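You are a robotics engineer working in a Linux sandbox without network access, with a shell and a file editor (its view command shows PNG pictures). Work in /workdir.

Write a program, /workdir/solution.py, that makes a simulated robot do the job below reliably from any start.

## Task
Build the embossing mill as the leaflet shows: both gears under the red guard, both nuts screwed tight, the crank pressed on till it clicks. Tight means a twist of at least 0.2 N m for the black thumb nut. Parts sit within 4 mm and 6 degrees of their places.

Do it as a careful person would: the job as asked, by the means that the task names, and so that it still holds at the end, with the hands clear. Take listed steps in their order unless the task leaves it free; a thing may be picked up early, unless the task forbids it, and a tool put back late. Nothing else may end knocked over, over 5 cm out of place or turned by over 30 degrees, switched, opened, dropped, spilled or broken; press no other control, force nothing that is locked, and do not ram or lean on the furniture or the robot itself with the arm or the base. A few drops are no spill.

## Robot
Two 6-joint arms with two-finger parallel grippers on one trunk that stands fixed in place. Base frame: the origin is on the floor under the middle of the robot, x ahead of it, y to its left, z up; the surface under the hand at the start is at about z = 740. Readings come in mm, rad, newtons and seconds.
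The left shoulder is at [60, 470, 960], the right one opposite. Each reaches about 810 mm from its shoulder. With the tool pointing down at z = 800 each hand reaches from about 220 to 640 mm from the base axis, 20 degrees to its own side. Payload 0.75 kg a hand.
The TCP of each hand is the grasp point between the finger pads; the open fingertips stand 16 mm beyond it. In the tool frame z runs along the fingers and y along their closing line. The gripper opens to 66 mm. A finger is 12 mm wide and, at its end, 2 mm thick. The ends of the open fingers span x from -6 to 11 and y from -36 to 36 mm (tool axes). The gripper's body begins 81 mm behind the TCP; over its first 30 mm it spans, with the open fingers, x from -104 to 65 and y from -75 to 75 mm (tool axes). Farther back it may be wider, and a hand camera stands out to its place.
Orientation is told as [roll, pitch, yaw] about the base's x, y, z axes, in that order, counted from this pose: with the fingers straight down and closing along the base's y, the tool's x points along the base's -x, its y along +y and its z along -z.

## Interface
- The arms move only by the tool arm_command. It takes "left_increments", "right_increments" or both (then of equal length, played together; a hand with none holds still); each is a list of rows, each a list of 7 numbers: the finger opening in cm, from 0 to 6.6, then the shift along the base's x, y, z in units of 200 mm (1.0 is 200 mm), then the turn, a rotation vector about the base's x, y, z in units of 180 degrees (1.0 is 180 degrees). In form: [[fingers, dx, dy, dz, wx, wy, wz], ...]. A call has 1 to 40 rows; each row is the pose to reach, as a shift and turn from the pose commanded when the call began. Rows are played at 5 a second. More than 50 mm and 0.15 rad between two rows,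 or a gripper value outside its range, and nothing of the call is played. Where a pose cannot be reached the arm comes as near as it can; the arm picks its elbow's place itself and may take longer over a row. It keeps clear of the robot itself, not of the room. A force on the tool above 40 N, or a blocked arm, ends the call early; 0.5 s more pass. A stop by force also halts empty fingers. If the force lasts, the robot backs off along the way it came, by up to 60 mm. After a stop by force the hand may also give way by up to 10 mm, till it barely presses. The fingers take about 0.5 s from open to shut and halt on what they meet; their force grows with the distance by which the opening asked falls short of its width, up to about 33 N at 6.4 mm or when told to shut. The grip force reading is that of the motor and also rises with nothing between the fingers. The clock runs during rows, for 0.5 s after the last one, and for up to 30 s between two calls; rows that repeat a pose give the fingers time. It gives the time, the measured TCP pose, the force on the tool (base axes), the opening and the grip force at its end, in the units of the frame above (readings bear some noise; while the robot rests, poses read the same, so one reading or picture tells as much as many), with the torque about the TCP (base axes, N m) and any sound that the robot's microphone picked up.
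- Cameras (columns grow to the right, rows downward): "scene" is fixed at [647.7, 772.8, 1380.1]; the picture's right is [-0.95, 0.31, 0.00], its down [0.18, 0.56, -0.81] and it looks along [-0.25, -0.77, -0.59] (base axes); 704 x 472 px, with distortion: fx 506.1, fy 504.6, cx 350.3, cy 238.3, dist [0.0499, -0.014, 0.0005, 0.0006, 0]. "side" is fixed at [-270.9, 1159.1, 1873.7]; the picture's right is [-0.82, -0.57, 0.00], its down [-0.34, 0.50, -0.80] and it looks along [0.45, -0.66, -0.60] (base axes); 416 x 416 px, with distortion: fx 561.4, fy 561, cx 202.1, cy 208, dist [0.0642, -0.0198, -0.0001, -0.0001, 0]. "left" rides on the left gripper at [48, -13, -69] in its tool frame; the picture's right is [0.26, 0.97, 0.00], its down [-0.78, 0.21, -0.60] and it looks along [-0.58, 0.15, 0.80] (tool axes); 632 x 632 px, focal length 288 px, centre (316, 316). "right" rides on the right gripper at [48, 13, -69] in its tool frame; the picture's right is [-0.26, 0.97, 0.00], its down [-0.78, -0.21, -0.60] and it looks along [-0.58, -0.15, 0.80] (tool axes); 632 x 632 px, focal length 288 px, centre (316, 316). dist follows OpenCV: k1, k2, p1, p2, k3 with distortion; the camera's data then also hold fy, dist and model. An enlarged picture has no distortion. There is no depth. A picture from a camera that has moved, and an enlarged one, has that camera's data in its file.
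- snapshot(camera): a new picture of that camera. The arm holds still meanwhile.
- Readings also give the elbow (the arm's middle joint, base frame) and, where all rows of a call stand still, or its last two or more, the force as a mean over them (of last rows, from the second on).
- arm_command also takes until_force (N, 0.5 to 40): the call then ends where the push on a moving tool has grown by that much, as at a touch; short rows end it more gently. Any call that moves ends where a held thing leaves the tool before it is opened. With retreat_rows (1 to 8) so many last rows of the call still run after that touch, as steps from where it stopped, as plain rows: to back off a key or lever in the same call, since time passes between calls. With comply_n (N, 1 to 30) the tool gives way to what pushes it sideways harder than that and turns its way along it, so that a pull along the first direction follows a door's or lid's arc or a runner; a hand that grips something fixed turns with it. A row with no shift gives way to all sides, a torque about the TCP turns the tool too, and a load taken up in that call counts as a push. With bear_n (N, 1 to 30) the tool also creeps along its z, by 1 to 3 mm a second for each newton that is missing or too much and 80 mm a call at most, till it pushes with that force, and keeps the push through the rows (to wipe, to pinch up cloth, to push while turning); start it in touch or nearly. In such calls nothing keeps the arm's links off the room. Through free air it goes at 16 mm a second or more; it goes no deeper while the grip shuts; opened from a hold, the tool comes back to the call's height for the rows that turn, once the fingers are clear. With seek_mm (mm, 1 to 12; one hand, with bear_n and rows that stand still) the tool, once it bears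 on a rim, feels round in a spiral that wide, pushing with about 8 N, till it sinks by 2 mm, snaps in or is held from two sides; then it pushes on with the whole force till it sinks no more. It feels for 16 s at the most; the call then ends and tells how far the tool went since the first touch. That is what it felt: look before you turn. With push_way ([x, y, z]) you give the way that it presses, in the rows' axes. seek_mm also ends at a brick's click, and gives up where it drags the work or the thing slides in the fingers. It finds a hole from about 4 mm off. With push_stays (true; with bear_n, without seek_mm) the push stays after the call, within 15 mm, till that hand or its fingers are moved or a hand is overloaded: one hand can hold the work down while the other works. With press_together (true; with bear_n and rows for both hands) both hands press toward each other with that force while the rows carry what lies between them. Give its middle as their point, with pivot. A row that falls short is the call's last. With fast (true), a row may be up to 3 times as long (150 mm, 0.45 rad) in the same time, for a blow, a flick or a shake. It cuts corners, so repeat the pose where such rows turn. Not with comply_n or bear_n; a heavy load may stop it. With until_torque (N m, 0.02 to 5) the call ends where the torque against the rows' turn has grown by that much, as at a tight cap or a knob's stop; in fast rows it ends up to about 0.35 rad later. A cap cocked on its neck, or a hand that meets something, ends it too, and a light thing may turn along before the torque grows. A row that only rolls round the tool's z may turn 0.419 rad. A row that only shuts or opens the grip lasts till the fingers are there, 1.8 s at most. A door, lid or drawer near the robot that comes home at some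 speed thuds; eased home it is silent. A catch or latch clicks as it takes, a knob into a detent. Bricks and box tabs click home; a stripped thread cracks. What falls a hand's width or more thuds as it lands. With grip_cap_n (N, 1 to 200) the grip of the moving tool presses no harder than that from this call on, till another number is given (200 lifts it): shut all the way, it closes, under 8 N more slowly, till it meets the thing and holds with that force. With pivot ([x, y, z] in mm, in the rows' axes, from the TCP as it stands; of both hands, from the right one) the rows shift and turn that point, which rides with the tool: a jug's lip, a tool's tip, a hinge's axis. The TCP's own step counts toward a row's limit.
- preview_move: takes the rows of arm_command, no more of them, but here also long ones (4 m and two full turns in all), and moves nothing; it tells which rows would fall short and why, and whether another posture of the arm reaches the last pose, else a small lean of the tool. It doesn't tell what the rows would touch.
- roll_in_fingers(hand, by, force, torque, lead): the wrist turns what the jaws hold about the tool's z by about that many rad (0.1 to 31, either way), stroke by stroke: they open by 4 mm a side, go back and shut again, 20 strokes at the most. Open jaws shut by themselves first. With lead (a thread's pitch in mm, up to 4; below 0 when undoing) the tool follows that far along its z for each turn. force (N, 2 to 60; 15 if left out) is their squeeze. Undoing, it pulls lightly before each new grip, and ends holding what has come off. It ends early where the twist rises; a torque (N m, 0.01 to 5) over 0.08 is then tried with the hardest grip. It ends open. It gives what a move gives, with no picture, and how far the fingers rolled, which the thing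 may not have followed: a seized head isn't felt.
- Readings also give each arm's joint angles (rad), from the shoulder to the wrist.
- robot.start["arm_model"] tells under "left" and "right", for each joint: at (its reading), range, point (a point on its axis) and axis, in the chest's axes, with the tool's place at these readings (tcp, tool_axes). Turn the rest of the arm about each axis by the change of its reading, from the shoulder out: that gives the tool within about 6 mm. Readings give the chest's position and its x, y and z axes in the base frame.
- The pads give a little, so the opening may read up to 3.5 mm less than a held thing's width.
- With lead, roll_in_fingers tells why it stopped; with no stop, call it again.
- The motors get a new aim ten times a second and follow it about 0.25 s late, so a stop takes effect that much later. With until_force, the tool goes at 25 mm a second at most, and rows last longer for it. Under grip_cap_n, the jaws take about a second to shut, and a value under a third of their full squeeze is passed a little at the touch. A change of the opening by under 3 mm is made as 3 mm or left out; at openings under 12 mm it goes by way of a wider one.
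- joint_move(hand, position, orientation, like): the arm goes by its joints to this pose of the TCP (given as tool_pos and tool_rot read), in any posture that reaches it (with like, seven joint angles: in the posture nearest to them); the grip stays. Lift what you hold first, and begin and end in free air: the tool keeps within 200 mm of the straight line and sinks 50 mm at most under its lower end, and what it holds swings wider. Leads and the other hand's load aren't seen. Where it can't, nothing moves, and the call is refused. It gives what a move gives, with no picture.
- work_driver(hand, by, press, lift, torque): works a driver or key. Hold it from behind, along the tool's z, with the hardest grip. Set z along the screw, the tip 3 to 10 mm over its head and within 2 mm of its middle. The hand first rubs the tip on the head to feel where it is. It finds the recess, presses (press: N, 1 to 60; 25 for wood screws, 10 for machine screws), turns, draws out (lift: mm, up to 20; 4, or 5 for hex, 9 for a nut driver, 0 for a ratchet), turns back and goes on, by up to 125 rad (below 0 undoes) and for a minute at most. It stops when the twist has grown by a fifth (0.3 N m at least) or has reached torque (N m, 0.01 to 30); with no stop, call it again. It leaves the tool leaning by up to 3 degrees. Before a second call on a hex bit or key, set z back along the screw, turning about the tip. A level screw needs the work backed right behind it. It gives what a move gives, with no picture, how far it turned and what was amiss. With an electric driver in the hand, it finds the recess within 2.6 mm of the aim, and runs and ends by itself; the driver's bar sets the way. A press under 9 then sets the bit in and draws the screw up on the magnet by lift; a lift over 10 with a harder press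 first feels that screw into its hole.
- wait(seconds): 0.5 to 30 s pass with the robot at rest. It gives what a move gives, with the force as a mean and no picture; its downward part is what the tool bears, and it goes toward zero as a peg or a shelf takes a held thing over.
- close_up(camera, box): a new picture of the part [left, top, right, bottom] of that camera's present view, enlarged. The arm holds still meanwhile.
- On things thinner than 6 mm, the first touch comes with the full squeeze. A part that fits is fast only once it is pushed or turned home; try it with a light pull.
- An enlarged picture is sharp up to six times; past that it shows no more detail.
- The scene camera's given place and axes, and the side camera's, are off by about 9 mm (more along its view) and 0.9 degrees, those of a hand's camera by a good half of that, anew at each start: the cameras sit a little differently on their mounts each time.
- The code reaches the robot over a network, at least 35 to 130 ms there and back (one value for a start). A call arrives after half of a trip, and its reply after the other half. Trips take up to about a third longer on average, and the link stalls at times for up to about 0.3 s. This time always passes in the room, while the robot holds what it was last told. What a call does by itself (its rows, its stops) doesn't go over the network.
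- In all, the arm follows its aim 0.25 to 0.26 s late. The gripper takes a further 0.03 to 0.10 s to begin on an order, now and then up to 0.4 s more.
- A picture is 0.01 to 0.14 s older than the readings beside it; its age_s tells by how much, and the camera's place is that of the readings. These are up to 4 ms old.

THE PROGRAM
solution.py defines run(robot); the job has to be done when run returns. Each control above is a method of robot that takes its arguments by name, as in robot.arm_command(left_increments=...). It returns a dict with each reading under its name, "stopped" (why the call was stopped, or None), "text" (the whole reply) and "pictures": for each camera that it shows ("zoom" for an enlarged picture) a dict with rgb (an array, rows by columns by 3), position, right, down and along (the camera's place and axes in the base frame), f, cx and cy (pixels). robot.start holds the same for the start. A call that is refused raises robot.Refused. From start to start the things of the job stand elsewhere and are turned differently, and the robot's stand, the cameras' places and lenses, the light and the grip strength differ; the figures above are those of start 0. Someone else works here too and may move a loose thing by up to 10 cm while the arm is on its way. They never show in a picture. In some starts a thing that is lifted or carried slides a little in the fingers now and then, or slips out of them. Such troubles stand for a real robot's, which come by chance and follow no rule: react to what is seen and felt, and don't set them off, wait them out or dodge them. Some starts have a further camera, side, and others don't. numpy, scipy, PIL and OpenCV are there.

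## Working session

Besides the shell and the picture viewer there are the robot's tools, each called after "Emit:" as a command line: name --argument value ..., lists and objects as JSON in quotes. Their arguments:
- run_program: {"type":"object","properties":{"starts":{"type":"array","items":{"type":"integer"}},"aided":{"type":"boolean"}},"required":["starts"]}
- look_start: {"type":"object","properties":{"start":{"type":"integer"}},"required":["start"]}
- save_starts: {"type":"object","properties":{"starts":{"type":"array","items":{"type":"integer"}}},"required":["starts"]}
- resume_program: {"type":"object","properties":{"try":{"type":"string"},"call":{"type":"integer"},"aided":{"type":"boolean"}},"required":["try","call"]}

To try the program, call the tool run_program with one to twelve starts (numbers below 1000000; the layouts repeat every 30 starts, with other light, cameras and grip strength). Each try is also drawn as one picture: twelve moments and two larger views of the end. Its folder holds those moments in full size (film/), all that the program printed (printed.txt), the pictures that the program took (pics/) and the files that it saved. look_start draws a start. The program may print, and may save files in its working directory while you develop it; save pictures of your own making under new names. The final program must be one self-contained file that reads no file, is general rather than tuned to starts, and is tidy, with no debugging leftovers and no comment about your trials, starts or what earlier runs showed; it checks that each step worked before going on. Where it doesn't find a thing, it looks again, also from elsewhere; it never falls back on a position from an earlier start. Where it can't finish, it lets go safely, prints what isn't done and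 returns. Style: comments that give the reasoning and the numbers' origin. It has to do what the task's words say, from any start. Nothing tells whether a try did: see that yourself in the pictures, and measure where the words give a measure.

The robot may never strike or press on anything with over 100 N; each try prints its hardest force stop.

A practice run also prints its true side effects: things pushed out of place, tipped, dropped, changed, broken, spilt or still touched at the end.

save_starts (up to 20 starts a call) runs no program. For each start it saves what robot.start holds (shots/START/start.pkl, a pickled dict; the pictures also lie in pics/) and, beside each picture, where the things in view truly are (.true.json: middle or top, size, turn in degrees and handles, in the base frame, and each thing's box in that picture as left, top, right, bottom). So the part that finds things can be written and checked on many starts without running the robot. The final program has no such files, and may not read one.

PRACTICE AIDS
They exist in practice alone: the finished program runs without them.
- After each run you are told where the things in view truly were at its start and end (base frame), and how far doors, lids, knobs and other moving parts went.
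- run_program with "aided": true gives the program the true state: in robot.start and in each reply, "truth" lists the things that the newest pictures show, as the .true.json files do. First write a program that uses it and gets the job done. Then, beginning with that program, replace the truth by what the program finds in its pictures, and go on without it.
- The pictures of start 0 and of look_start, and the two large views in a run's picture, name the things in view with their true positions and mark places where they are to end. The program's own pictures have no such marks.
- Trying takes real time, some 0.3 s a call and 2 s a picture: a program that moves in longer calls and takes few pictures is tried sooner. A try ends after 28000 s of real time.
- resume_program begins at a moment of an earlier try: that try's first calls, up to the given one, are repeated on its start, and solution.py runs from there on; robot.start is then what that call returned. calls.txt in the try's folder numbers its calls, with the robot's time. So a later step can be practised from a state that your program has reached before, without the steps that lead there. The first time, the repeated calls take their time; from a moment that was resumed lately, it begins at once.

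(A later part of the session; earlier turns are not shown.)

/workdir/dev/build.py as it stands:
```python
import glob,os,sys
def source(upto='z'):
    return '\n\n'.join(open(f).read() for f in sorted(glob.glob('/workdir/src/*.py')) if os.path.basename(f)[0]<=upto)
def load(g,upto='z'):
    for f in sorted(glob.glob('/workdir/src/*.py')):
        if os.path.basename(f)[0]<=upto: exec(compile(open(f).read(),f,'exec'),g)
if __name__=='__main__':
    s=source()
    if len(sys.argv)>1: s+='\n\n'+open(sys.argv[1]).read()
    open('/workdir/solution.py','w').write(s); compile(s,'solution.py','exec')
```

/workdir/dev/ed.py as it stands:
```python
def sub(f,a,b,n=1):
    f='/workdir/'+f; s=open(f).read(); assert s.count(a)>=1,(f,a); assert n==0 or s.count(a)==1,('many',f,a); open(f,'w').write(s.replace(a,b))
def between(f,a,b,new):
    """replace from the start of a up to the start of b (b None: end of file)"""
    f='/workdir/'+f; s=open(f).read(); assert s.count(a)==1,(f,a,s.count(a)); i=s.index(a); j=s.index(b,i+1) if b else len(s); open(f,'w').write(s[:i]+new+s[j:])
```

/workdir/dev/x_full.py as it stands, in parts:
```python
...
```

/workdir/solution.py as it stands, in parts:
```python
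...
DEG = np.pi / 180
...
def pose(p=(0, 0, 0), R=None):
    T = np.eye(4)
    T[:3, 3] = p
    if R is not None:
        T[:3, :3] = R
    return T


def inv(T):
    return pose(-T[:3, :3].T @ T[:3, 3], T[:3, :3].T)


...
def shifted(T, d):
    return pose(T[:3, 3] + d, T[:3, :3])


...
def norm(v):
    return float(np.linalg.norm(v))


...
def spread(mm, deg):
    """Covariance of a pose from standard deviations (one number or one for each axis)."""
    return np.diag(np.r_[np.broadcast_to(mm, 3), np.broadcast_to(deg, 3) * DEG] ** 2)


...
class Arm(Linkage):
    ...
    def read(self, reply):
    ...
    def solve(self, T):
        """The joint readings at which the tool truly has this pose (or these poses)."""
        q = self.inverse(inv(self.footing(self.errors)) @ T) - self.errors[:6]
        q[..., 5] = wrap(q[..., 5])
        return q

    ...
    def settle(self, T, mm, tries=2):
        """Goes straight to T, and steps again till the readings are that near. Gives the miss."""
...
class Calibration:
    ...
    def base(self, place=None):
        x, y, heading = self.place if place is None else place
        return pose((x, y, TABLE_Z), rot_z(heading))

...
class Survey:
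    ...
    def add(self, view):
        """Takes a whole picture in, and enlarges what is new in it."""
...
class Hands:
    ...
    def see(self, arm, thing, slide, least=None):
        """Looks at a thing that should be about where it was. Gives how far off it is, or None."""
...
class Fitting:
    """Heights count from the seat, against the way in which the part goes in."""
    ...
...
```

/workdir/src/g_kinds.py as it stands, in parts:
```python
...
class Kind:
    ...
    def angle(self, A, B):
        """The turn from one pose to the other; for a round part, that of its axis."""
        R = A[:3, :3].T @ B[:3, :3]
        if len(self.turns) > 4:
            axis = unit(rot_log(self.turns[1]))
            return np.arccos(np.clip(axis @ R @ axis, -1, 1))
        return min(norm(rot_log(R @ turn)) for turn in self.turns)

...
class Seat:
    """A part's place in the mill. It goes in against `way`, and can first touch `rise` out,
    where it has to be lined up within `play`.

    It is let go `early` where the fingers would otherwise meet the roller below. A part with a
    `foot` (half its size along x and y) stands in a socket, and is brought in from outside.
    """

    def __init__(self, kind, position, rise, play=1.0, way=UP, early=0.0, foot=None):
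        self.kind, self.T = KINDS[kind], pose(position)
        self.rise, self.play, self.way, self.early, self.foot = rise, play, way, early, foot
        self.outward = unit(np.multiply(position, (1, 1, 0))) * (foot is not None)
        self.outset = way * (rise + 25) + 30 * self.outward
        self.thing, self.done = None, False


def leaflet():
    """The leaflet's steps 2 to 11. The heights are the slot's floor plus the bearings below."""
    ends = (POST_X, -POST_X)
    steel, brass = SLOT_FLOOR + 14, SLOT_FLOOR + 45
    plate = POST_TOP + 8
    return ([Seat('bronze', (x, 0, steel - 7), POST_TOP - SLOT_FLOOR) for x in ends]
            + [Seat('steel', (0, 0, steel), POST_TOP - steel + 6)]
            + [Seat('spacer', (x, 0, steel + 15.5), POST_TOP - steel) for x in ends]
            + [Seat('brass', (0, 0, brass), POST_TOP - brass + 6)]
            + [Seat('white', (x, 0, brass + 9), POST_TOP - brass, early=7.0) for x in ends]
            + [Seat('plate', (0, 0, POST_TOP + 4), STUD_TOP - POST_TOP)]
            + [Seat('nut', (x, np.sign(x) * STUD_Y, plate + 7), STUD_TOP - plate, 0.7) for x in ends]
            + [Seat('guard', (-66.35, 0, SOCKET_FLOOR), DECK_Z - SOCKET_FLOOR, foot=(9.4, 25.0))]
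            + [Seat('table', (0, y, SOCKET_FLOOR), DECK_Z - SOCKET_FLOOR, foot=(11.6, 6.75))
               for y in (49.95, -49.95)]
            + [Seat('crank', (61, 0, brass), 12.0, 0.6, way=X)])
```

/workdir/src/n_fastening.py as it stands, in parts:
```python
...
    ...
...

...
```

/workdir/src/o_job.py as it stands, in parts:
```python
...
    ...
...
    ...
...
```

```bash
            raise Setback('it is not where it was')

    def close_on(self, arm, thing, g):
        width = thing.kind.widths[g]
        arm.settle(thing.T @ thing.kind.grips[g], 2.5)
        arm.grip(0)
        note('gap', arm.gap, width)
        if not width - 4.5 < arm.gap < width + 3.5:
            raise Setback('the fingers did not close on it')

    def pick(self, arm, thing, g):
        G, others = thing.kind.grips[g], self.others(thing)
        thing.failed.append((thing.T @ G)[:3, :3])      # till it has been let go where it should
        self.approach(arm, thing, g)
        self.check_place(arm, thing, 8, 18)
        for other in self.neighbours(thing, 35):
            self.see(arm, other, 5, other.kind.clear)
        cost, arm.opening = best_opening(grounded(thing, others) @ G, thing.kind.widths[g], others)
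        if cost == np.inf or strain(arm, (thing.T @ G)[None])[0] == np.inf:
            raise Setback('there is no room for the fingers')
        arm.follow(arm.line(backed(thing.T @ G, 16)))
        self.check_place(arm, thing, 3, 6)
        self.close_on(arm, thing, g)
        # Shutting centres the part and squares it to the fingers; the rest of the miss stays.
        miss = change(inv(G), inv(arm.tool()) @ thing.T)
        arm.held, arm.hold, arm.hold_score = thing, nudge(inv(G), miss * (1, 0, 1, 0, 1, 0)), thing.kind.clear + 0.1
        thing.origin = thing.T
        in_mill = Ground([self.base]).room(thing.centre()) == 0
        lift = max(40, in_mill * (TABLE_Z + STUD_TOP + 10 - thing.corners()[:, 2].min()))
        arm.follow(arm.line(shifted(arm.tool(), UP * lift)))
        if not self.see_held(arm):
            raise Setback('it does not show in the fingers')

    def withdraw(self, arm, mm=45.0):
        """Draws the open hand back along its fingers, or as much of that as it can."""
        for way in (backed(arm.tool(), mm), shifted(arm.tool(), UP * mm)):
            path = arm.line(way)
            if not np.isnan(path).any():
                return arm.follow(path, hold=0)
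        return arm.swing([raised(arm.q, mm / 500)])

    def let_go(self, arm, spare=7.0):
        thing, arm.held = arm.held, None
        thing.T, thing.cov = arm.tool() @ arm.hold, spread(2, 4)
        arm.grip(min(arm.gap + spare, FULL_GAP))

    def put_down(self, arm, place):
        thing = arm.held
        self.travel(arm, shifted(place, UP * 35) @ inv(arm.hold))
        self.see_held(arm)
        arm.follow(arm.line(shifted(place, UP * 8) @ inv(arm.hold)), hold=0)
        arm.follow(arm.line(shifted(place, -UP * 1.5) @ inv(arm.hold), 3.0))
        self.let_go(arm, 10)
        self.withdraw(arm)
        thing.failed = []
        self.check_place(arm, thing, 5, np.inf)

    def set_aside(self, arm, keep_free):
        """Puts down what the hand holds: on a free spot if that suits the grip, else where it was."""
        thing, others = arm.held, self.others(arm.held)
        places = lying_places(thing.kind, free_spots(self.arms, others + keep_free, thing.shape.radius))
        tools = np.reshape(places, (-1, 4, 4)) @ inv(arm.hold)
        costs = np.maximum(strain(arm, tools), strain(arm, lifted(tools, UP * 40)))
        fitting = (places[k] for k in np.argsort(costs) if costs[k] < np.inf and hand_clearance(tools[k], arm.gap + 10, others) > 0)
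        self.put_down(arm, next(fitting, thing.origin))

''')
sub('src/l_hands.py','''        if not self.see_base(arm):
            raise Setback('the base is not where it was')
        arm.follow(arm.line(backed(self.base''','''        self.check_base(arm)
        arm.follow(arm.line(backed(self.base''')
sub('src/l_hands.py','''        if not self.see_base(arm):
            raise Setback('the base is not where it was')
        return True''','''        self.check_base(arm)
        return True''')
sub('src/l_hands.py','''            self.base.T = self.calibration.base()
            if not self.see_base''','''            self.place_mill()
            if not self.see_base''')
sub('src/l_hands.py','''        gaps = [(clearance(other.corners(), np.full(len(other.shape.corners), mm - FAR), [thing], False), other)
                for other in self.loose_parts() if other is not thing]
        return [other for gap, other in sorted(gaps, key=lambda pair: pair[0]) if gap < FAR]
''','''        ground = Ground([thing])
        gaps = [(ground.room(other.corners()).min(), other) for other in self.loose_parts() if other is not thing]
        return [other for gap, other in sorted(gaps, key=lambda pair: pair[0]) if gap < mm]
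''')
sub('src/h_room.py','''        self.lost = False  ''','''        self.origin = T             # where it was last picked up
        self.lost = False  ''')

# --- fitting ---
between('src/m_fitting.py','    def __init__(self, hands','    def tool(self','''    def __init__(self, hands, arm, seat, goal):
        self.hands, self.arm, self.seat, self.goal = hands, arm, seat, goal
        self.thing = arm.held
        self.part, self.height = shifted(goal, seat.outset), seat.rise + 25
        hands.travel(arm, hands.base.T @ self.part @ inv(arm.hold))
        hands.see_held(arm)
        hands.check_base(arm)
        self.mill = hands.base.T        # as this hand's readings have it just here
        last = self.tool(shifted(goal, seat.way * seat.early))
        note('room', strain(arm, last[None])[0], hand_clearance(last, arm.gap, hands.others(self.thing)))
        if strain(arm, last[None])[0] == np.inf or hand_clearance(last, arm.gap, hands.others(self.thing)) < -4:
            raise Setback('it sits too badly in the fingers')

''')
between('src/m_fitting.py','        if not (hands.see_held(arm, view, 0)','        self.part = inv(self.mill)','''        if not hands.see_held(arm, view):
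            raise Setback('it does not show in the fingers')
        lever = carry(B[:3, 3] - entry.mean(0))
        fit = refine(hands.base.shape, B, lever @ spread(1.2, 0.25) @ lever.T, view.camera(), view,
                     hands.in_the_way(view, hands.base))
        note('local', fit.score, fit.count, apply(fit.T @ inv(B), entry.mean(0)) - entry.mean(0), show=(view, hands.base.shape, inv(view.camera()) @ fit.T))
        if fit.score < 0.42:
            hands.check_base(arm)
        self.mill = fit.T if fit.score > 0.42 else hands.base.T
''')
between('src/m_fitting.py','    def press(self','    def tip_in','''    def feel(self):
        """Bears lightly on the rim and feels round for the opening."""
        arm = self.arm
        rows = [[arm.opening / 10, 0, 0, 0, 0, 0, 0]] * 2
        arm.read(arm.robot.arm_command(**{arm.name + '_increments': rows}, bear_n=4, seek_mm=2,
                                       push_way=list(-self.mill[:3, :3] @ self.seat.way)))
        arm.rest()

    def hover(self):
        """Steps anew, from just outside the rim, till the part is lined up."""
        rim = self.seat.rise
        for tries in range(8):
            first = np.clip(self.height + 1.5, rim + 5, rim + 15)
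            self.go(first, *np.linspace(first, rim + 3.5, 4))
            aimed = self.arm.solve(self.tool(shifted(self.goal, self.seat.way * (rim + 3.5))))
            if self.measure('HOVER') > rim + 0.5:
                self.arm.retrim(aimed)
                if abs(self.aside).max() < self.seat.play * (1 + tries / 6):
                    return

    def enter(self, depth):
        """Gets the part `depth` past the rim at which it first can touch."""
        rim = self.seat.rise
        for tries in range(6):
            self.hover()
            self.go(*np.arange(self.height - 1.5, rim - depth - 3, -1.5), rim - depth - 2.5)
            if self.measure('DOWN') < rim - depth:
                return
            if tries % 2 and self.seat.kind.name != 'nut':      # feeling round would cock a nut on its thread
                self.feel()
                if self.measure('FELT') < rim - depth:
                    return
        raise Setback('it does not go in')

''')
sub('src/m_fitting.py','''        self.go(seat.rise + 25)
        raise Setback('it does not go in')
''','''        raise Setback('it does not go in')
''')
between('src/m_fitting.py','    def lower(self',None,'''    def lower(self, height):
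        """Slides it on, a little farther than `height`, since the arm is soft."""
        for _ in range(3):
            if self.height > height + 1.5:
                self.go(*np.linspace(self.height, height - 2, int((self.height - height) / 6) + 3)[1:])
                self.measure('LOWERED')
        if self.height > height + 6:
            raise Setback('it sticks on its way in')

    def insert(self):
        name = self.seat.kind.name
        if name == 'nut':
            return self.enter(1.5)      # as far as the stud's tapered end lets it go without turning
        if self.seat.foot:
            self.tip_in()
        else:
            self.enter(2.5)
        if name in ('steel', 'brass'):
            self.lower(22)              # the drum is lined up anew before it sinks between the bearings
        return self.lower(self.seat.early)

    def back_out(self):
        self.go(*np.linspace(self.height, self.seat.rise + 25, 8)[1:])
''')
E
python3 /tmp/e.py
cat > src/n_fastening.py <<'E'
# ----------------------------------------------------------------------------------------
# Making fast: the nuts are screwed down, and the crank is pressed home.
# ----------------------------------------------------------------------------------------

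PITCH = 1.0
STROKE = 2.6        # the wrist turns from -2.6 to 2.6 rad of its range of pi each way
NUT_OPENING = 36.0
TIGHT = 0.42        # N m: the 0.2 that is asked for, 0.1 for the wrist's friction, and a margin


class Screwing:
    """The fingertips' middle is 2.9 mm off the tool's axis, so the arm has to circle the nut's."""

    def __init__(self, hands, arm, seat, left):
        self.hands, self.arm, self.seat, self.nut = hands, arm, seat, seat.thing
        self.left = left            # how far the nut has yet to go down
        self.place()

    def place(self):
        self.nut.fitted = shifted(self.seat.T, UP * self.left)
        self.nut.T, self.nut.cov = self.hands.base.T @ self.nut.fitted, spread((0.5, 0.5, 2), 1)

    def roll(self):
        return self.arm.q[5] * self.arm.sign

    def around(self, roll):
        """The tool's pose for gripping the nut with the wrist at this angle."""
        tips = self.nut.T[:3, 3] - 1.5 * UP
        plain = self.arm.solve(by_the_tips(tips, DOWN))[5] * self.arm.sign
        return by_the_tips(tips, DOWN @ rot_z(roll - plain))

    def look(self):
        self.place()
        if self.hands.see(self.arm, self.nut, 2) is not None:
            self.left = max(self.nut.T[2, 3] - TABLE_Z - self.seat.T[2, 3], 0)

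    def regrip(self, roll, newtons):
        arm = self.arm
        arm.grip(NUT_OPENING)
        rolls = np.linspace(self.roll(), roll, int(abs(roll - self.roll()) / 0.38) + 2)[1:]
        arm.follow(arm.solve(np.array([self.around(r) for r in rolls])), hold=1, fast=True)
        self.look()
        if abs(change(arm.tool(), self.around(roll))[:3]).max() > 2.5:
            arm.settle(self.around(roll), 2.5)
        arm.grip(0, newtons)
        if not 21 < arm.gap < 29:
            raise Setback('the nut is not on its stud')

    def stroke(self):
        """One turn of the wrist. True if the twist rose."""
        arm, start, T, axis = self.arm, self.roll(), self.arm.tool(), self.nut.T[:3, 3]
        turns = np.linspace(0, STROKE - start, int(abs(STROKE - start) / 0.38) + 2)[1:]
        path = arm.solve(np.array([pose(axis, rot_z(-turn)) @ pose(-axis) @ T for turn in turns]))
        stopped = arm.follow(path, hold=0, fast=True, until_torque=0.12)
        note('  STROKE', self.left, self.roll() - start, arm.gap, arm.twist, arm.force, apply(inv(arm.tool()), axis), (stopped or '')[:70])
        self.left = max(self.left - PITCH * (self.roll() - start) / (2 * np.pi), 0)
        if stopped:
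            arm.rest()
        return bool(stopped)

    def tighten(self):
        """Small steps of the wrist alone, with the full squeeze, till the twist is there."""
        arm = self.arm
        self.regrip(-1.0, 200)
        twists = []
        while len(twists) < 40 and not (len(twists) > 1 and np.mean(twists[-2:]) > TIGHT):
            arm.play([arm.aim + np.r_[np.zeros(5), 0.03 * arm.sign]] * 2)
            twists.append(arm.twist)
        note('  TWISTS', self.left, np.array(twists) * 100)
        arm.follow([arm.q], hold=0)
        return np.mean(twists[-2:]) > TIGHT and self.left < 1.5

    def screw(self, gripped):
        """A light squeeze while running it down lets the nut centre itself between the pads."""
        for _ in range(16):         # the thread is 8.5 mm long, and a stroke makes 0.8
            if not gripped:
                self.regrip(-STROKE, 12)
            gripped, down = False, self.left < 0.2
            if (self.stroke() and self.left < 1.5 or down) and self.tighten():
                self.arm.grip(NUT_OPENING)
                self.nut.fitted = self.seat.T
                return
        raise Setback('the nut does not come tight')


def press_crank(hands, seat):
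    """One hand holds the mill by its top plate; the other pushes on the hub with its shut tips."""
    holder, pusher = sorted(hands.arms, key=lambda arm: apply(inv(hands.base.T), arm.shoulder)[0])
    face = seat.T[0, 3] + 23.6      # the hub's outer face, before the push

    def holding():
        return hands.base.T @ by_the_tips((-8, 0, POST_TOP + 1), rot_y(-20 * DEG) @ DOWN @ rot_z(np.pi))

    def pushing(before):
        return hands.base.T @ by_the_tips((face + before, 0, seat.T[2, 3]), rot_y(45 * DEG) @ DOWN, tip_x=7.8)

    holder.opening = 64
    hands.travel(holder, backed(holding(), 60))
    hands.check_base(holder)
    holder.settle(holding(), 2.5)
    holder.grip(0)
    note('holder', holder.gap, hand_clearance(holding(), 62, hands.things))
    if not 46 < holder.gap < 54:
        raise Setback('the fingers did not close on the top plate')
    hands.busy = None               # it stays where it is while the other arm works
    try:
        pusher.opening = FULL_GAP
        hands.travel(pusher, shifted(pushing(25), UP * 20))
        hands.check_base(pusher)
        pusher.grip(0, 8)
        pusher.settle(pushing(8), 1.5, 3)
        way = hands.base.T[:3, 0]
        holder.resistance = -12 * way
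        holder.follow([holder.q], hold=1)
        # Friction in the joints takes about a quarter of each push; the arm stops itself at 40 N.
        for newtons in range(0, 45, 5):
            pusher.resistance = newtons * way
            stopped = pusher.follow([pusher.solve(pushing(-4))])
            note('  PUSH', newtons, apply(inv(hands.base.T) @ pusher.tool(), (7.8, 0, TIP_Z)), pusher.force, pusher.clicks, stopped or '')
            if stopped or pusher.clicks:
                break
        pusher.resistance = np.zeros(3)
        pusher.follow(pusher.line(pushing(20)), hold=0)
    finally:
        holder.resistance, pusher.resistance = np.zeros(3), np.zeros(3)
        holder.rest()
        holder.grip(64)
        hands.withdraw(holder, 60)
        hands.park()
        hands.busy = holder
        hands.calibration.loosen(2, 2)
    if not pusher.clicks:
        raise Setback('the crank did not click')
E
cat > src/o_job.py <<'E'
# ----------------------------------------------------------------------------------------
# The job: look round, slide the base into reach, then follow the leaflet step by step.
# ----------------------------------------------------------------------------------------

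# For the left hand, mirrored for the right: x, y, z, the lean outward and the turn. Between
# them they show each point of that side of the table twice, clear of the fingers.
LOOKOUTS = ((300, 140, 1040, 0.5, 1.6), (480, 220, 1100, 0.5, 1.6), (480, 380, 1100, 0.0, -1.2), (300, 300, 1100, 0.0, -0.4))
# What is kept free round the mill, in its frame: room for the hands, and more at the crank's end.
WORK_SPACE = Shape([box((-110, 150), (-100, 100), (0, 8))], (), 20.0)


class Job(Hands):
    def __init__(self, robot):
        super().__init__(robot)
        self.seats = leaflet()
        self.base.lost = True
        self.workplace = None
        self.pulls = 0
        self.clues = []             # where parts were lost
        self.shaken = False         # a setback has left the busy hand wherever it was

    def keep_free(self):
        """The work space, and the straight way to it for as long as the base stands elsewhere."""
        here = self.calibration.place
        on_the_way = [here + np.r_[self.workplace[:2] - here[:2], 0] * t for t in np.linspace(0, 1, 5)]
        return ([Thing(WORK_SPACE, self.calibration.base(self.workplace))]
                + [Thing(self.base.shape, self.calibration.base(place)) for place in on_the_way])

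    # --- finding things ---

    def lookouts(self, arms):
        """Takes the cameras over the whole table, and yields the arm at each stop."""
        for arm in arms:
            for x, y, z, lean, turn in LOOKOUTS:
                x, y = np.add((x, -arm.sign * y), self.chance.uniform(-10, 10, 2))
                heading = np.arctan2(y - arm.shoulder[1], x - arm.shoulder[0])
                arm.opening = FULL_GAP
                self.travel(arm, pose((x, y, z), rot_z(heading) @ rot_y(-lean) @ rot_z(-arm.sign * turn - heading) @ DOWN))
                yield arm

    def find_base(self):
        known = self.base in self.things
        nearby = self.tour(self.base.centre(), 280, 2 * known)
        for arm in itertools.chain(nearby, self.lookouts(self.arms)):
            if known and self.see_base(arm, 0.5):
                break
            middle = TopView(whole_view(arm)).base_middle(self.loose_parts())
            if middle is not None:
                self.calibration.restart(middle)
                self.place_mill()
                if self.see_base(arm, 0.5):
                    break
        else:
            raise Setback('the base is not to be seen')
        self.base.lost = False
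        self.things = self.others(self.base) + [self.base]

    def calibrate(self):
        """Three different views of the base bring each arm's error from 20 mm down to about 2."""
        for arm in sorted(self.arms, key=lambda arm: arm is not self.busy):
            if sum(self.see_base(arm) for _ in self.tour(self.base.centre(), 270, 3, [arm])) < 2:
                self.base.lost = True
                raise Setback('the base is not where it was')
        return True

    def missing(self):
        names = [thing.kind.name for thing in self.things if thing.kind]
        wanted = [seat.kind.name for seat in self.seats]
        return {name: wanted.count(name) - names.count(name) for name in wanted}

    def search(self):
        """Looks for the parts whose place isn't known: where they were lost, all over the table,
        and then closely at whatever is still in doubt."""
        survey = Survey(self.things, self.missing())
        clues, self.clues = self.clues, []
        stops = [self.tour(np.r_[clue[:2], MAT_Z], 260, 3) for clue in clues]
        stops.append(self.lookouts(sorted(self.arms, key=lambda arm: arm is not self.busy)))
        stops.append(arm for point in itertools.islice(iter(survey.puzzle, None), 5) for arm in self.tour(np.array(point), 230, 2))
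        for arm in itertools.chain(*stops):
            survey.add(whole_view(arm))
            if len(survey.tops) > 1:
                survey.identify()
            note('SURVEY', len(survey.spots), len(survey.findings), [kind.name for kind in survey.open_kinds()], survey=survey)
            if not survey.open_kinds():
                break
        note('FOUND', *[f'\n      {f.kind.name} {f.centre()} up {f.T[2, :3] * 10} {np.array(f.scores) * 100}' for f in survey.result()])
        self.things += [Thing(found.shape, found.T, found.kind, found.cov + spread(1.5, 0.5)) for found in survey.result()]
        return survey

    def look_round(self):
        survey = self.search()
        fixtures = survey.fixtures(self.things)
        self.things += fixtures
        self.workplace = choose_workplace(fixtures, self.loose_parts())
        note('FIXTURES', *[f.corners()[:4, :2].ravel() for f in fixtures], self.workplace)
        return True

    # --- setbacks ---

    def free_hand(self):
        """After a setback: puts down what is still held, and takes the hand out of the way."""
        arm = self.busy
        if arm:
            arm.resistance = np.zeros(3)
            arm.rest()
        if arm and arm.held and arm.gap > EMPTY_GAP:
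            self.set_aside(arm, self.keep_free())
        elif arm:
            if arm.held:
                self.clues.append(apply(arm.tool(), (0, 0, TIP_Z)))
                self.things, arm.held = self.others(arm.held), None
            if arm.opening == 0:
                arm.grip(min(arm.gap + 12, FULL_GAP))
            if arm.tool()[2, 3] < TABLE_Z + 170:
                self.withdraw(arm)
        self.shaken = False

    def take_stock(self):
        if self.shaken:
            self.free_hand()
        if self.base.lost:
            self.find_base()
        for thing in [thing for thing in self.things if thing.lost]:
            self.clues.append(thing.centre())
            self.things.remove(thing)
        if self.clues:
            self.search()

    def persist(self, action, tries):
        """Repeats an action till it tells that it is done, putting things right after each setback."""
        reason = 'it takes too many moves'
        for _ in range(tries):
            try:
                self.take_stock()
                if action():
                    return
            except (Setback, self.robot.Refused) as setback:
                note('SETBACK', setback, trace=True)
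                reason, self.shaken = str(setback), True
        raise Setback(reason)

    # --- sliding the base ---

    def clear_away(self, parts):
        """Takes the first of these parts that can be moved to a free spot. False if none can."""
        for part in parts:
            step = plan(self.arms, part, None, self.base.T, self.things, self.keep_free())
            if step:
                note('CLEAR', part.kind.name, step.cost, step.arm.name, step.goal[:3, 3])
                self.pick(step.arm, part, step.grip)
                self.put_down(step.arm, step.goal)
                return True
        return False

    def slide_base(self):
        """One pull, or one part out of the way. True once the base stands well enough."""
        crowd = self.neighbours(Thing(self.base.shape, self.calibration.base(self.workplace)), ELBOW_ROOM)
        if self.clear_away(crowd + [other for part in crowd for other in self.neighbours(part, 40)]):
            return False
        left = misplacement(self.calibration.place, self.workplace)
        note('PLACE', self.calibration.place * (1, 1, 1 / DEG), left)
        if left < 35 + 3 * self.pulls:
            return True
        series = plan_pulls(self.calibration.place, self.workplace, self.arms, Ground(self.others(self.base)))
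        note('SERIES', series[:1])
        if not series or series[0][0] > 45:
            if self.clear_away([part for area in self.keep_free()[1:] for part in self.neighbours(area, 35)]):
                return False
        self.pulls += 1
        if not any(self.pull(pin, step, count) for _, pin, step, count in series[:60]):
            raise Setback('the base cannot be pulled into reach')
        return False

    # --- the leaflet's steps ---

    def choose_step(self, seat):
        """(step, part): the cheapest next move toward filling a seat, which may be to clear away
        a part that is in the fingers' way."""
        parts = [part for part in self.loose_parts() if part.kind is seat.kind]
        if not parts:
            self.search()
            raise Setback('the part was not found')
        keep_free = self.keep_free()
        steps = [(plan(self.arms, part, seat, self.base.T, self.things, keep_free), part) for part in parts]
        options = [(step.cost, step, part) for step, part in steps if step]
        if min((cost for cost, _, _ in options), default=np.inf) > 2 * REGRIP + 1:
            for part, other in [(part, other) for part in parts for other in self.neighbours(part, 50)]:
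                first = plan(self.arms, other, None, self.base.T, self.things, keep_free)
                then = first and plan(self.arms, part, seat, self.base.T, self.others(other), keep_free)
                if first:
                    options.append((first.cost + 1 + (then.cost if then else 50), first, other))
        if not options:
            for part in parts:
                part.lost = True
            raise Setback('no grip reaches the part')
        return min(options, key=lambda option: option[0])[1:]

    def sits(self, arm, seat, thing):
        """Whether a part is in its seat, by one picture; None if it doesn't show there."""
        goal = self.base.T @ (seat.T if thing.fitted is None else thing.fitted)
        along = goal[:3, :3].T @ self.base.T[:3, :3] @ seat.way
        thing.T, thing.cov = goal, spread(0.5, 1)
        thing.cov[:3, :3] += np.outer(goal[:3, :3] @ along, goal[:3, :3] @ along) * (2 + seat.early / 2) ** 2
        if seat.kind.name == 'crank':       # it swings round on the roller
            thing.cov[3:, 3:] += np.outer(goal[:3, 0], goal[:3, 0]) * (15 * DEG) ** 2
        if self.see(arm, thing, 4) is None:
            return None
        off = apply(inv(goal), thing.T[:3, 3])
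        off -= along * np.clip(off @ along, -4, 4) * (seat.kind.name == 'crank')
        note('SITS', off, seat.kind.angle(goal, thing.T) / DEG)
        # Three quarters of the 4 mm and 6 degrees that are allowed; the rest is for measuring.
        return bool(norm(off) < 3 and seat.kind.angle(goal, thing.T) < 4.5 * DEG + 4 * DEG * (seat.kind.name == 'crank'))

    def check_seat(self, seat):
        """Looks, from elsewhere too if need be, whether a part sits. If not, it is loose again."""
        thing, seen = seat.thing, []
        for arm in itertools.chain([self.busy], self.tour(thing.centre(), 190, 3)):
            self.check_base(arm)
            verdict = self.sits(arm, seat, thing)
            if verdict:
                return self.place_mill()
            seen += [] if verdict is None else [thing.T]
            if len(seen) == 2:
                break
        seat.thing, seat.done, thing.fitted, thing.lost = None, False, None, not seen
        thing.T = seen[-1] if seen else thing.T
        raise Setback('it does not sit in its place')

    def fit(self, arm, seat, goal):
        thing = arm.held
        fitting = Fitting(self, arm, seat, goal)
        try:
            fitting.insert()
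        except Setback as setback:
            note('FIT', setback)
            if arm.gap > EMPTY_GAP:     # if it has slipped out instead, it may have fallen into place
                fitting.back_out()
                raise
        seat.thing, thing.fitted = thing, goal
        if seat.kind.name == 'nut' and arm.gap > EMPTY_GAP:
            arm.held = None
            return self.screw(arm, seat, fitting.height, True)
        if seat.kind.name in ('nut', 'crank'):
            thing.fitted = shifted(seat.T, seat.way * (seat.rise - 2 if seat.kind.name == 'nut' else -2))
        self.let_go(arm)
        self.withdraw(arm, 30 + seat.rise)
        self.place_mill()
        self.check_seat(seat)
        seat.done = seat.kind.name not in ('nut', 'crank')

    def screw(self, arm, seat, left, gripped):
        Screwing(self, arm, seat, left).screw(gripped)
        self.withdraw(arm)
        self.check_seat(seat)
        seat.done = True

    def fasten(self, seat):
        """For a part that is in place but not yet fast, or not yet checked."""
        if seat.kind.name == 'crank':
            press_crank(self, seat)
            seat.thing.fitted = shifted(seat.T, -5 * seat.way)
            self.park()
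            next(self.tour(seat.thing.centre(), 190, 1), None)
        self.check_seat(seat)
        if seat.kind.name == 'nut':
            above = by_the_tips(seat.thing.centre() + 30 * UP, DOWN)
            arm = min(self.arms, key=lambda arm: strain(arm, above[None])[0])
            arm.opening = NUT_OPENING
            self.travel(arm, above)
            self.check_base(arm)
            arm.settle(shifted(above, -30 * UP), 2.5)
            self.screw(arm, seat, seat.thing.fitted[2, 3] - seat.T[2, 3], False)
        seat.done = True

    def fill(self, seat):
        """One move toward having this step of the leaflet done. True once it is."""
        if seat.thing:
            self.fasten(seat)
        elif misplacement(self.calibration.place, self.workplace) > 100 + 3 * self.pulls:
            self.slide_base()
        else:
            step, part = self.choose_step(seat)
            note('PLAN', part.kind.name, step.cost, step.arm.name, step.final, step.goal[:3, 3])
            self.pick(step.arm, part, step.grip)
            if step.final:
                self.fit(step.arm, seat, step.goal)
            else:
                self.put_down(step.arm, step.goal)
        return seat.done

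    def inspect(self):
        """A last look at the outer parts, which later steps may have knocked."""
        unseen = [seat for seat in self.seats if seat.kind.name in ('plate', 'nut', 'guard', 'table', 'crank')]
        for arm in self.tour(self.base.centre(), 230, 3):
            self.check_base(arm)
            unseen = [seat for seat in unseen if not self.sits(arm, seat, seat.thing)]
            self.place_mill()
            if not unseen:
                break
        for seat in unseen:
            seat.done = False
        return True

    def build(self):
        for arm in self.arms:
            find_mount(arm, View(arm, self.robot.start['pictures'][arm.name]))
            arm.jump(self.parking(arm))
        self.persist(self.calibrate, 4)
        self.persist(self.look_round, 3)
        checkpoint(self, 'surveyed')
        self.persist(self.slide_base, 24)
        checkpoint(self, 'dragged')
        self.assemble()

    def assemble(self):
        for inspected in (False, True):
            for seat in self.seats:
                if not seat.done:
                    self.persist(lambda: self.fill(seat), 14)
                    checkpoint(self, seat.kind.name)
            if not inspected:
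                self.persist(self.inspect, 3)

    def leave(self):
        """Lets go of what is still held, and takes the hands clear."""
        for _ in range(3):
            try:
                if self.shaken:
                    self.free_hand()
                return self.park()
            except (Setback, self.robot.Refused):
                self.shaken = True


def run(robot):
    job = Job(robot)
    try:
        job.build()
        print('The embossing mill is built.')
    except (Setback, robot.Refused) as setback:
        undone = ', '.join(seat.kind.name for seat in job.seats if not seat.done)
        print(f'Stopped, because {setback}. Not done: {undone}.')
    finally:
        job.leave()
E
python3 - <<'E'
import sys; sys.path.insert(0,'/workdir/dev')
from ed import *
sub('src/k_survey.py',"                return point\n","                return tuple(point)\n")
E
cat > dev/x_full.py <<'E'
import os,pickle,sys,time,json,traceback,resource
np.set_printoptions(suppress=True,linewidth=250,precision=1,floatmode='fixed')
START=int(os.getcwd().split('start')[-1].split('_')[0]); LOG=open('log.txt','w'); os.makedirs('fit',exist_ok=True)
class Counted:
    calls=0; clock=0
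    def __init__(s,robot): s.r=robot; s.start=robot.start; s.Refused=robot.Refused
    def __getattr__(s,k):
        f=getattr(s.r,k)
        def g(**kw):
            Counted.calls+=1; r=f(**kw); Counted.clock=r.get('clock',Counted.clock)
            if k not in('snapshot','close_up'):
                t=said(r)
                if t: note('    SAID',k,t[:300])
            return r
        return g
NSHOW=[0]; SURVEYS={}
def note(*a,show=None,trace=False,survey=None):
    tag=''
    if show and show[2] is not None:
        view,shape,T=show; img=np.ascontiguousarray(view.rgb[:,:,::-1]); _,_,uv,n=outline(shape,T,view,view.fingers())
        for p,b in zip(uv,n):
            t=np.array([b[1],-b[0]])*2; cv2.line(img,tuple(np.round((p-t)*16).astype(int)),tuple(np.round((p+t)*16).astype(int)),(0,255,0),1,cv2.LINE_AA,4)
        NSHOW[0]+=1; tag=f'#{NSHOW[0]}'; cv2.imwrite(f'fit/{NSHOW[0]:03d}.jpg',img,[cv2.IMWRITE_JPEG_QUALITY,80])
    if trace: tag=' @'+'>'.join(f.name for f in traceback.extract_tb(sys.exc_info()[2])[1:] if f.name!='<lambda>')
    if survey: tag=f'cpu {time.process_time():.0f}'
    print(f'{Counted.calls}',*[round(float(x),2) if isinstance(x,(float,np.floating)) else x for x in a],tag,file=LOG,flush=True)
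def said(r): return ' | '.join(l for l in r['text'].split('\n') if l.strip() and not l.startswith(('left_','right_','chest','clock','left j','right j','stops so far'))).strip()
class Saver(pickle.Pickler):
    def persistent_id(s,o):
        if isinstance(o,Counted): return 'robot'
        if isinstance(o,Kind): return 'kind '+o.name
        if isinstance(o,Shape):
            for k,v in SHAPES.items():
                if v is o: return 'shape '+k
        if isinstance(o,type) and o.__name__ in globals() and globals()[o.__name__] is o: return 'class '+o.__name__
def checkpoint(job,name):
    Saver(open(f'ck_{Counted.calls}.pkl','wb')).dump(job); note('CHECKPOINT',name,Counted.clock,'cpu',round(time.process_time()),'MB',resource.getrusage(resource.RUSAGE_SELF).ru_maxrss//1024)
def restore(robot,path):
    class L(pickle.Unpickler):
        def persistent_load(s,p): return robot if p=='robot' else {'kind':KINDS,'shape':SHAPES,'class':globals()}[p.split()[0]][p.split()[1]]
    Counted.calls=int(path.split('ck_')[1][:-4]); return L(open(path,'rb')).load()
_View=View.__init__; VLOG=open('views.txt','w')
def _logged(s,arm,data):
    _View(s,arm,data); print(json.dumps(dict(c=Counted.calls,arm=arm.name,q=list(s.q),gap=s.gap,f=s.f,centre=list(s.centre),errors=list(arm.errors),mount=arm.mount.tolist())),file=VLOG,flush=True)
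View.__init__=_logged
_run=run
def run(robot):
    robot=Counted(robot)
    try:
        if robot.start.get('clock',1)==0:
            pickle.dump({k:v for k,v in robot.start.items()},open('start.pkl','wb')); _run(robot)
        else:
            path=json.load(open('/workdir/dev/resume.json'))[str(START)]; job=restore(robot,path)
            robot.start=pickle.load(open(os.path.dirname(path)+'/start.pkl','rb')); pickle.dump(robot.start,open('start.pkl','wb'))
            try:
                if job.busy: job.busy.rest()
                if not job.seats[0].thing: job.persist(job.slide_base,24); checkpoint(job,'dragged')
                job.assemble(); print('built')
            except Setback as e: print('Stopped',e)
            finally: job.leave()
    except Exception:
        note('EXC',traceback.format_exc()[-1200:]); print('EXC')
    note('END',Counted.clock,'cpu',round(time.process_time()))
E
sed -i 's/^import itertools$/import itertools\nimport os\n\nos.environ.setdefault('"'"'OPENBLAS_NUM_THREADS'"'"', '"'"'1'"'"')      # the matrices are small; more threads only wait/' src/a_geometry.py
python3 dev/build.py dev/x_full.py; python3 -m pyflakes solution.py 2>/dev/null | head; head -12 solution.py; ls runs/028_start34 runs/028_start34/pics | head -20
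```

```text
import itertools
import os

os.environ.setdefault('OPENBLAS_NUM_THREADS', '1')      # the matrices are small; more threads only wait

import cv2
import numpy as np
from scipy.spatial.transform import Rotation

cv2.setNumThreads(1)

# ----------------------------------------------------------------------------------------
runs/028_start34:
calls.txt
film
film.png
fit
follow.txt
log.txt
pics
printed.txt
solution.py
survey.pkl

runs/028_start34/pics:
000_left.json
000_left.png
000_right.json
000_right.png
000_scene.json
000_scene.png
000_side.json
```

```bash
cd /workdir; cat > /tmp/e.py <<'E'
import sys; sys.path.insert(0,'dev')
from ed import *
between('src/o_job.py','    def sits(self','    def check_seat','''    def sits(self, arm, seat, thing):
        """Whether a part is in its seat, by one picture; None if it doesn't show there."""
        goal, way = self.base.T @ thing.fitted, self.base.T[:3, :3] @ seat.way
        thing.T, thing.cov = goal, spread(0.5, 1)
        thing.cov[:3, :3] += np.outer(way, way) * (2 + seat.early / 2) ** 2
        swings = seat.kind.name == 'crank'      # round the roller, and a little on it
        thing.cov[3:, 3:] += np.outer(way, way) * (15 * DEG * swings) ** 2
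        if self.see(arm, thing, 4) is None:
            return None
        seen = inv(self.base.T) @ thing.T
        off = seen[:3, 3] - seat.T[:3, 3]
        along = np.clip(off @ seat.way, *seat.run)
        note('SITS', off, seat.kind.angle(seat.T, seen) / DEG)
        # Three quarters of the 4 mm and 6 degrees that are allowed; the rest is for measuring.
        if norm(off - along * seat.way) > 3 or seat.kind.angle(seat.T, seen) > (4.5 + 4 * swings) * DEG:
            return False
        thing.fitted = pose(seat.T[:3, 3] + along * seat.way, seen[:3, :3] if swings else thing.fitted[:3, :3])
        return True

''')
sub('src/o_job.py','''        fitting = Fitting(self, arm, seat, goal)
''','''        for each in self.arms:
            each.clicks = 0
        fitting = Fitting(self, arm, seat, goal)
''')
sub('src/o_job.py','''        if seat.kind.name in ('nut', 'crank'):
            thing.fitted = shifted(seat.T, seat.way * (seat.rise - 2 if seat.kind.name == 'nut' else -2))
''','''        if any(seat.run):
            thing.fitted = shifted(seat.T, seat.way * np.clip(fitting.height, *seat.run))
''')
sub('src/o_job.py',"seat.done = seat.kind.name not in ('nut', 'crank')","seat.done = not any(seat.run)")
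sub('src/o_job.py',"seat.thing.fitted = shifted(seat.T, -5 * seat.way)","seat.thing.fitted = pose(seat.T[:3, 3] - 5 * seat.way, seat.thing.fitted[:3, :3])")
sub('src/g_kinds.py','''is brought in from outside.
    """''','''is brought in from outside.
    A part that has to be made fast can sit anywhere within its `run` along that way.
    """''')
sub('src/g_kinds.py','early=0.0, foot=None):','early=0.0, foot=None, run=(0, 0)):')
sub('src/g_kinds.py','self.rise, self.play, self.way, self.early, self.foot = rise, play, way, early, foot','self.rise, self.play, self.way, self.early, self.foot, self.run = rise, play, way, early, foot, run')
sub('src/g_kinds.py',"STUD_TOP - plate, 0.7)","STUD_TOP - plate, 0.7, run=(0, 8))")
sub('src/g_kinds.py',"12.0, 0.6, way=X)","12.0, 0.6, way=X, run=(-8, 4))")
sub('src/n_fastening.py',"            if stopped or pusher.clicks:","            if stopped or pusher.clicks + holder.clicks:")
sub('src/n_fastening.py',"    if not pusher.clicks:","    if not pusher.clicks + holder.clicks:")
sub('src/n_fastening.py',"face = seat.T[0, 3] + 23.6 ","face = seat.thing.fitted[0, 3] + 23.6 ")
sub('src/n_fastening.py',"pusher.solve(pushing(-4))","pusher.solve(pushing(-2))")
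sub('src/n_fastening.py',"pusher.settle(pushing(8), 1.5, 3)","pusher.settle(pushing(9), 1.5, 3)")
E
python3 /tmp/e.py; python3 dev/build.py dev/x_full.py
cat > dev/lint.py <<'E'
import ast,builtins,sys
src=open('/workdir/solution.py').read(); t=ast.parse(src); defined=set(dir(builtins)); attrs=set()
for n in ast.walk(t):
    if isinstance(n,(ast.FunctionDef,ast.ClassDef)): defined.add(n.name); attrs.add(n.name)
    elif isinstance(n,ast.Name) and isinstance(n.ctx,ast.Store): defined.add(n.id)
    elif isinstance(n,ast.arg): defined.add(n.arg)
    elif isinstance(n,ast.alias): defined.add((n.asname or n.name).split('.')[0])
    elif isinstance(n,ast.ExceptHandler) and n.name: defined.add(n.name)
    elif isinstance(n,ast.Attribute) and isinstance(n.ctx,ast.Store): attrs.add(n.attr)
used={n.id for n in ast.walk(t) if isinstance(n,ast.Name) and isinstance(n.ctx,ast.Load)}
ua={n.attr for n in ast.walk(t) if isinstance(n,ast.Attribute) and isinstance(n.ctx,ast.Load)}
print('undefined',used-defined)
print('unknown attrs',{n.attr for n in ast.walk(t) if isinstance(n,ast.Attribute) and isinstance(n.value,ast.Name) and n.value.id in('self','hands','arm','job','seat','thing','kind','part') and n.attr not in attrs})
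top={n.name for n in t.body if isinstance(n,(ast.FunctionDef,ast.ClassDef))}|{x.id for n in t.body if isinstance(n,ast.Assign) for y in n.targets for x in ast.walk(y) if isinstance(x,ast.Name)}
print('unused',top-used-{'run'},{a for a in attrs-ua-used if not a.startswith('__')})
E
python3 dev/lint.py
```

```text
undefined set()
unknown attrs set()
unused {'SURVEYS'} {'jacobian', 'persistent_load', 'persistent_id', 'convex'}
```

Emit:
run_program --starts '[60,62,63,70]'

```text
start 60: the program ran to its end; ended at 1595 s after 1023 calls; force stops 1, the hardest at 40 N; side effects: none; picture: runs/029_start60/film.png
truly, at the start (base frame, mm): mill base middle [494.0, 2.0, 798.0], turned -119.0 degrees; bronze bearing middle [295.0, 151.0, 747.0], turned -53.0 degrees; bronze bearing middle [556.0, 299.0, 755.0], turned 61.0 degrees; black spacer bearing middle [460.0, 300.0, 763.0], turned -48.0 degrees; black spacer bearing middle [553.0, 247.0, 763.0], turned 152.0 degrees; white top bearing middle [343.0, 201.0, 749.0], turned -89.0 degrees; white top bearing middle [636.0, 158.0, 757.0], turned -129.0 degrees; plain steel roller middle [427.0, -254.0, 769.0], turned 165.0 degrees; engraved brass roller middle [489.0, -280.0, 769.0], turned 165.0 degrees; top plate middle [578.0, -285.0, 760.0], turned -105.0 degrees; feed table middle [632.0, 356.0, 778.0], turned -89.0 degrees; feed table middle [633.0, 261.0, 778.0], turned -89.0 degrees; gear guard middle [562.0, 371.0, 797.0], turned 109.0 degrees; black thumb nut middle [447.0, 395.0, 755.0], turned -108.0 degrees; black thumb nut middle [585.0, 157.0, 755.0], turned -58.0 degrees; crank middle [543.0, -411.0, 758.0], turned -15.0 degrees
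truly, at the end (base frame, mm): mill base middle [295.0, 25.0, 798.0], turned -89.0 degrees; bronze bearing middle [296.0, -29.0, 783.0], turned 91.0 degrees; bronze bearing middle [295.0, 58.0, 783.0], turned 91.0 degrees; black spacer bearing middle [295.0, 59.0, 805.0], turned 91.0 degrees; black spacer bearing middle [296.0, -30.0, 805.0], turned -89.0 degrees; white top bearing middle [296.0, -29.0, 830.0], turned -89.0 degrees; white top bearing middle [295.0, 59.0, 830.0], turned 91.0 degrees; plain steel roller middle [295.0, 20.0, 790.0], turned 1.0 degrees; engraved brass roller middle [295.0, 12.0, 821.0], turned -179.0 degrees; top plate middle [296.0, 15.0, 844.0], turned -89.0 degrees; feed table middle [346.0, 15.0, 775.0], turned 91.0 degrees; feed table middle [245.0, 13.0, 775.0], turned -90.0 degrees; gear guard middle [294.0, 81.0, 794.0], turned -89.0 degrees; black thumb nut middle [314.0, -29.0, 855.0], turned -10.0 degrees; black thumb nut middle [277.0, 58.0, 855.0], turned 179.0 degrees; crank middle [295.0, -73.0, 797.0], turned -180.0 degrees
The embossing mill is built.

start 62: the program ran to its end; ended at 1697 s after 1274 calls; force stops 5, the hardest at 40 N; side effects: none; picture: runs/029_start62/film.png
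truly, at the start (base frame, mm): mill base middle [486.0, -26.0, 798.0], turned 91.0 degrees; bronze bearing middle [352.0, 161.0, 752.0], turned -32.0 degrees; bronze bearing middle [532.0, 269.0, 755.0], turned 164.0 degrees; black spacer bearing middle [427.0, 228.0, 763.0], turned 135.0 degrees; black spacer bearing middle [522.0, 331.0, 763.0], turned -166.0 degrees; white top bearing middle [293.0, 258.0, 749.0], turned -139.0 degrees; white top bearing middle [535.0, 405.0, 754.0], turned -179.0 degrees; plain steel roller middle [409.0, -282.0, 769.0], turned -179.0 degrees; engraved brass roller middle [476.0, -289.0, 769.0], turned -179.0 degrees; top plate middle [563.0, -269.0, 760.0], turned -89.0 degrees; feed table middle [664.0, 358.0, 755.0], turned 97.0 degrees; feed table middle [466.0, 162.0, 778.0], turned -171.0 degrees; gear guard middle [609.0, 141.0, 797.0], turned -102.0 degrees; black thumb nut middle [352.0, 265.0, 751.0], turned -91.0 degrees; black thumb nut middle [544.0, 167.0, 755.0], turned -148.0 degrees; crank middle [565.0, -400.0, 758.0], turned 1.0 degrees
truly, at the end (base frame, mm): mill base middle [290.0, 10.0, 798.0], turned -87.0 degrees; bronze bearing middle [293.0, -44.0, 783.0], turned 93.0 degrees; bronze bearing middle [288.0, 44.0, 783.0], turned -87.0 degrees; black spacer bearing middle [288.0, 44.0, 805.0], turned 93.0 degrees; black spacer bearing middle [293.0, -44.0, 805.0], turned 93.0 degrees; white top bearing middle [289.0, 44.0, 830.0], turned -88.0 degrees; white top bearing middle [293.0, -44.0, 830.0], turned 93.0 degrees; plain steel roller middle [290.0, 6.0, 790.0], turned -177.0 degrees; engraved brass roller middle [291.0, -3.0, 821.0], turned -177.0 degrees; top plate middle [291.0, 0.0,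 844.0], turned -87.0 degrees; feed table middle [664.0, 358.0, 755.0], turned 97.0 degrees; feed table middle [340.0, 2.0, 775.0], turned 93.0 degrees; gear guard middle [287.0, 66.0, 794.0], turned -87.0 degrees; black thumb nut middle [271.0, 43.0, 855.0], turned -30.0 degrees; black thumb nut middle [311.0, -43.0, 855.0], turned -88.0 degrees; crank middle [569.0, -407.0, 758.0], turned 5.0 degrees
Stopped, because no grip reaches the part. Not done: table, crank.

start 63: the program ran to its end; ended at 778 s after 552 calls; force stops 0; side effects: none; picture: runs/029_start63/film.png
truly, at the start (base frame, mm): mill base middle [451.0, 14.0, 798.0], turned 40.0 degrees; bronze bearing middle [391.0, 155.0, 747.0], turned -15.0 degrees; bronze bearing middle [589.0, 246.0, 755.0], turned -50.0 degrees; black spacer bearing middle [252.0, 144.0, 755.0], turned 31.0 degrees; black spacer bearing middle [547.0, 238.0, 763.0], turned 3.0 degrees; white top bearing middle [485.0, 271.0, 757.0], turned 8.0 degrees; white top bearing middle [548.0, 315.0, 757.0], turned 59.0 degrees; plain steel roller middle [432.0, -261.0, 769.0], turned 173.0 degrees; engraved brass roller middle [497.0, -279.0, 769.0], turned 173.0 degrees; top plate middle [587.0, -271.0, 760.0], turned -97.0 degrees; feed table middle [642.0, 360.0, 778.0], turned -87.0 degrees; feed table middle [679.0, 273.0, 778.0], turned -110.0 degrees; gear guard middle [665.0, 80.0, 749.0], turned -143.0 degrees; black thumb nut middle [302.0, 167.0, 747.0], turned 120.0 degrees; black thumb nut middle [537.0, 398.0, 755.0], turned -44.0 degrees; crank middle [569.0, -401.0, 758.0], turned -7.0 degrees
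truly, at the end (base frame, mm): mill base middle [285.0, 46.0, 798.0], turned -86.0 degrees; bronze bearing middle [289.0, -8.0, 783.0], turned 94.0 degrees; bronze bearing middle [283.0, 80.0, 783.0], turned -87.0 degrees; black spacer bearing middle [289.0, -7.0, 805.0], turned 94.0 degrees; black spacer bearing middle [283.0, 81.0, 805.0], turned 94.0 degrees; white top bearing middle [283.0, 81.0, 830.0], turned 94.0 degrees; white top bearing middle [289.0, -8.0, 830.0], turned 94.0 degrees; plain steel roller middle [285.0, 43.0, 790.0], turned 3.0 degrees; engraved brass roller middle [286.0, 34.0, 821.0], turned -176.0 degrees; top plate middle [501.0, -68.0, 744.0], turned -135.0 degrees; feed table middle [642.0, 360.0, 778.0], turned -87.0 degrees; feed table middle [679.0, 273.0, 778.0], turned -110.0 degrees; gear guard middle [665.0, 80.0, 749.0], turned -143.0 degrees; black thumb nut middle [302.0, 167.0, 747.0], turned 120.0 degrees; black thumb nut middle [537.0, 398.0, 755.0], turned -44.0 degrees; crank middle [570.0, -401.0, 758.0], turned -8.0 degrees
Stopped, because no grip reaches the part. Not done: plate, nut, nut, guard, table, table, crank.

start 70: the program ran to its end; ended at 1560 s after 1071 calls; force stops 2, the hardest at 40 N; side effects: none; picture: runs/029_start70/film.png
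truly, at the start (base frame, mm): mill base middle [562.0, -46.0, 798.0], turned 80.0 degrees; bronze bearing middle [419.0, 150.0, 755.0], turned 23.0 degrees; bronze bearing middle [553.0, 179.0, 755.0], turned -22.0 degrees; black spacer bearing middle [342.0, 134.0, 755.0], turned 34.0 degrees; black spacer bearing middle [564.0, 121.0, 760.0], turned 147.0 degrees; white top bearing middle [426.0, 234.0, 757.0], turned 22.0 degrees; white top bearing middle [542.0, 379.0, 757.0], turned 37.0 degrees; plain steel roller middle [471.0, -259.0, 769.0], turned 179.0 degrees; engraved brass roller middle [538.0, -269.0, 769.0], turned 179.0 degrees; top plate middle [626.0, -252.0, 760.0], turned -91.0 degrees; feed table middle [656.0, 442.0, 755.0], turned -173.0 degrees; feed table middle [669.0, 225.0, 778.0], turned -153.0 degrees; gear guard middle [515.0, 246.0, 797.0], turned 116.0 degrees; black thumb nut middle [364.0, 238.0, 747.0], turned 165.0 degrees; black thumb nut middle [573.0, 256.0, 755.0], turned -79.0 degrees; crank middle [622.0, -383.0, 758.0], turned -1.0 degrees
truly, at the end (base frame, mm): mill base middle [288.0, 1.0, 798.0], turned -95.0 degrees; bronze bearing middle [284.0, -52.0, 783.0], turned 86.0 degrees; bronze bearing middle [291.0, 36.0, 783.0], turned -94.0 degrees; black spacer bearing middle [284.0, -52.0, 805.0], turned -94.0 degrees; black spacer bearing middle [291.0, 36.0, 805.0], turned 85.0 degrees; white top bearing middle [284.0, -52.0, 830.0], turned 85.0 degrees; white top bearing middle [291.0, 36.0, 830.0], turned 86.0 degrees; plain steel roller middle [288.0, -2.0, 790.0], turned 176.0 degrees; engraved brass roller middle [288.0, -11.0, 821.0], turned 175.0 degrees; top plate middle [287.0, -9.0, 844.0],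 turned -94.0 degrees; feed table middle [656.0, 442.0, 755.0], turned -173.0 degrees; feed table middle [337.0, -12.0, 775.0], turned -94.0 degrees; gear guard middle [293.0, 58.0, 794.0], turned -94.0 degrees; black thumb nut middle [302.0, -54.0, 855.0], turned -121.0 degrees; black thumb nut middle [273.0, 37.0, 855.0], turned 70.0 degrees; crank middle [624.0, -383.0, 758.0], turned -1.0 degrees
Stopped, because no grip reaches the part. Not done: table, crank.
```

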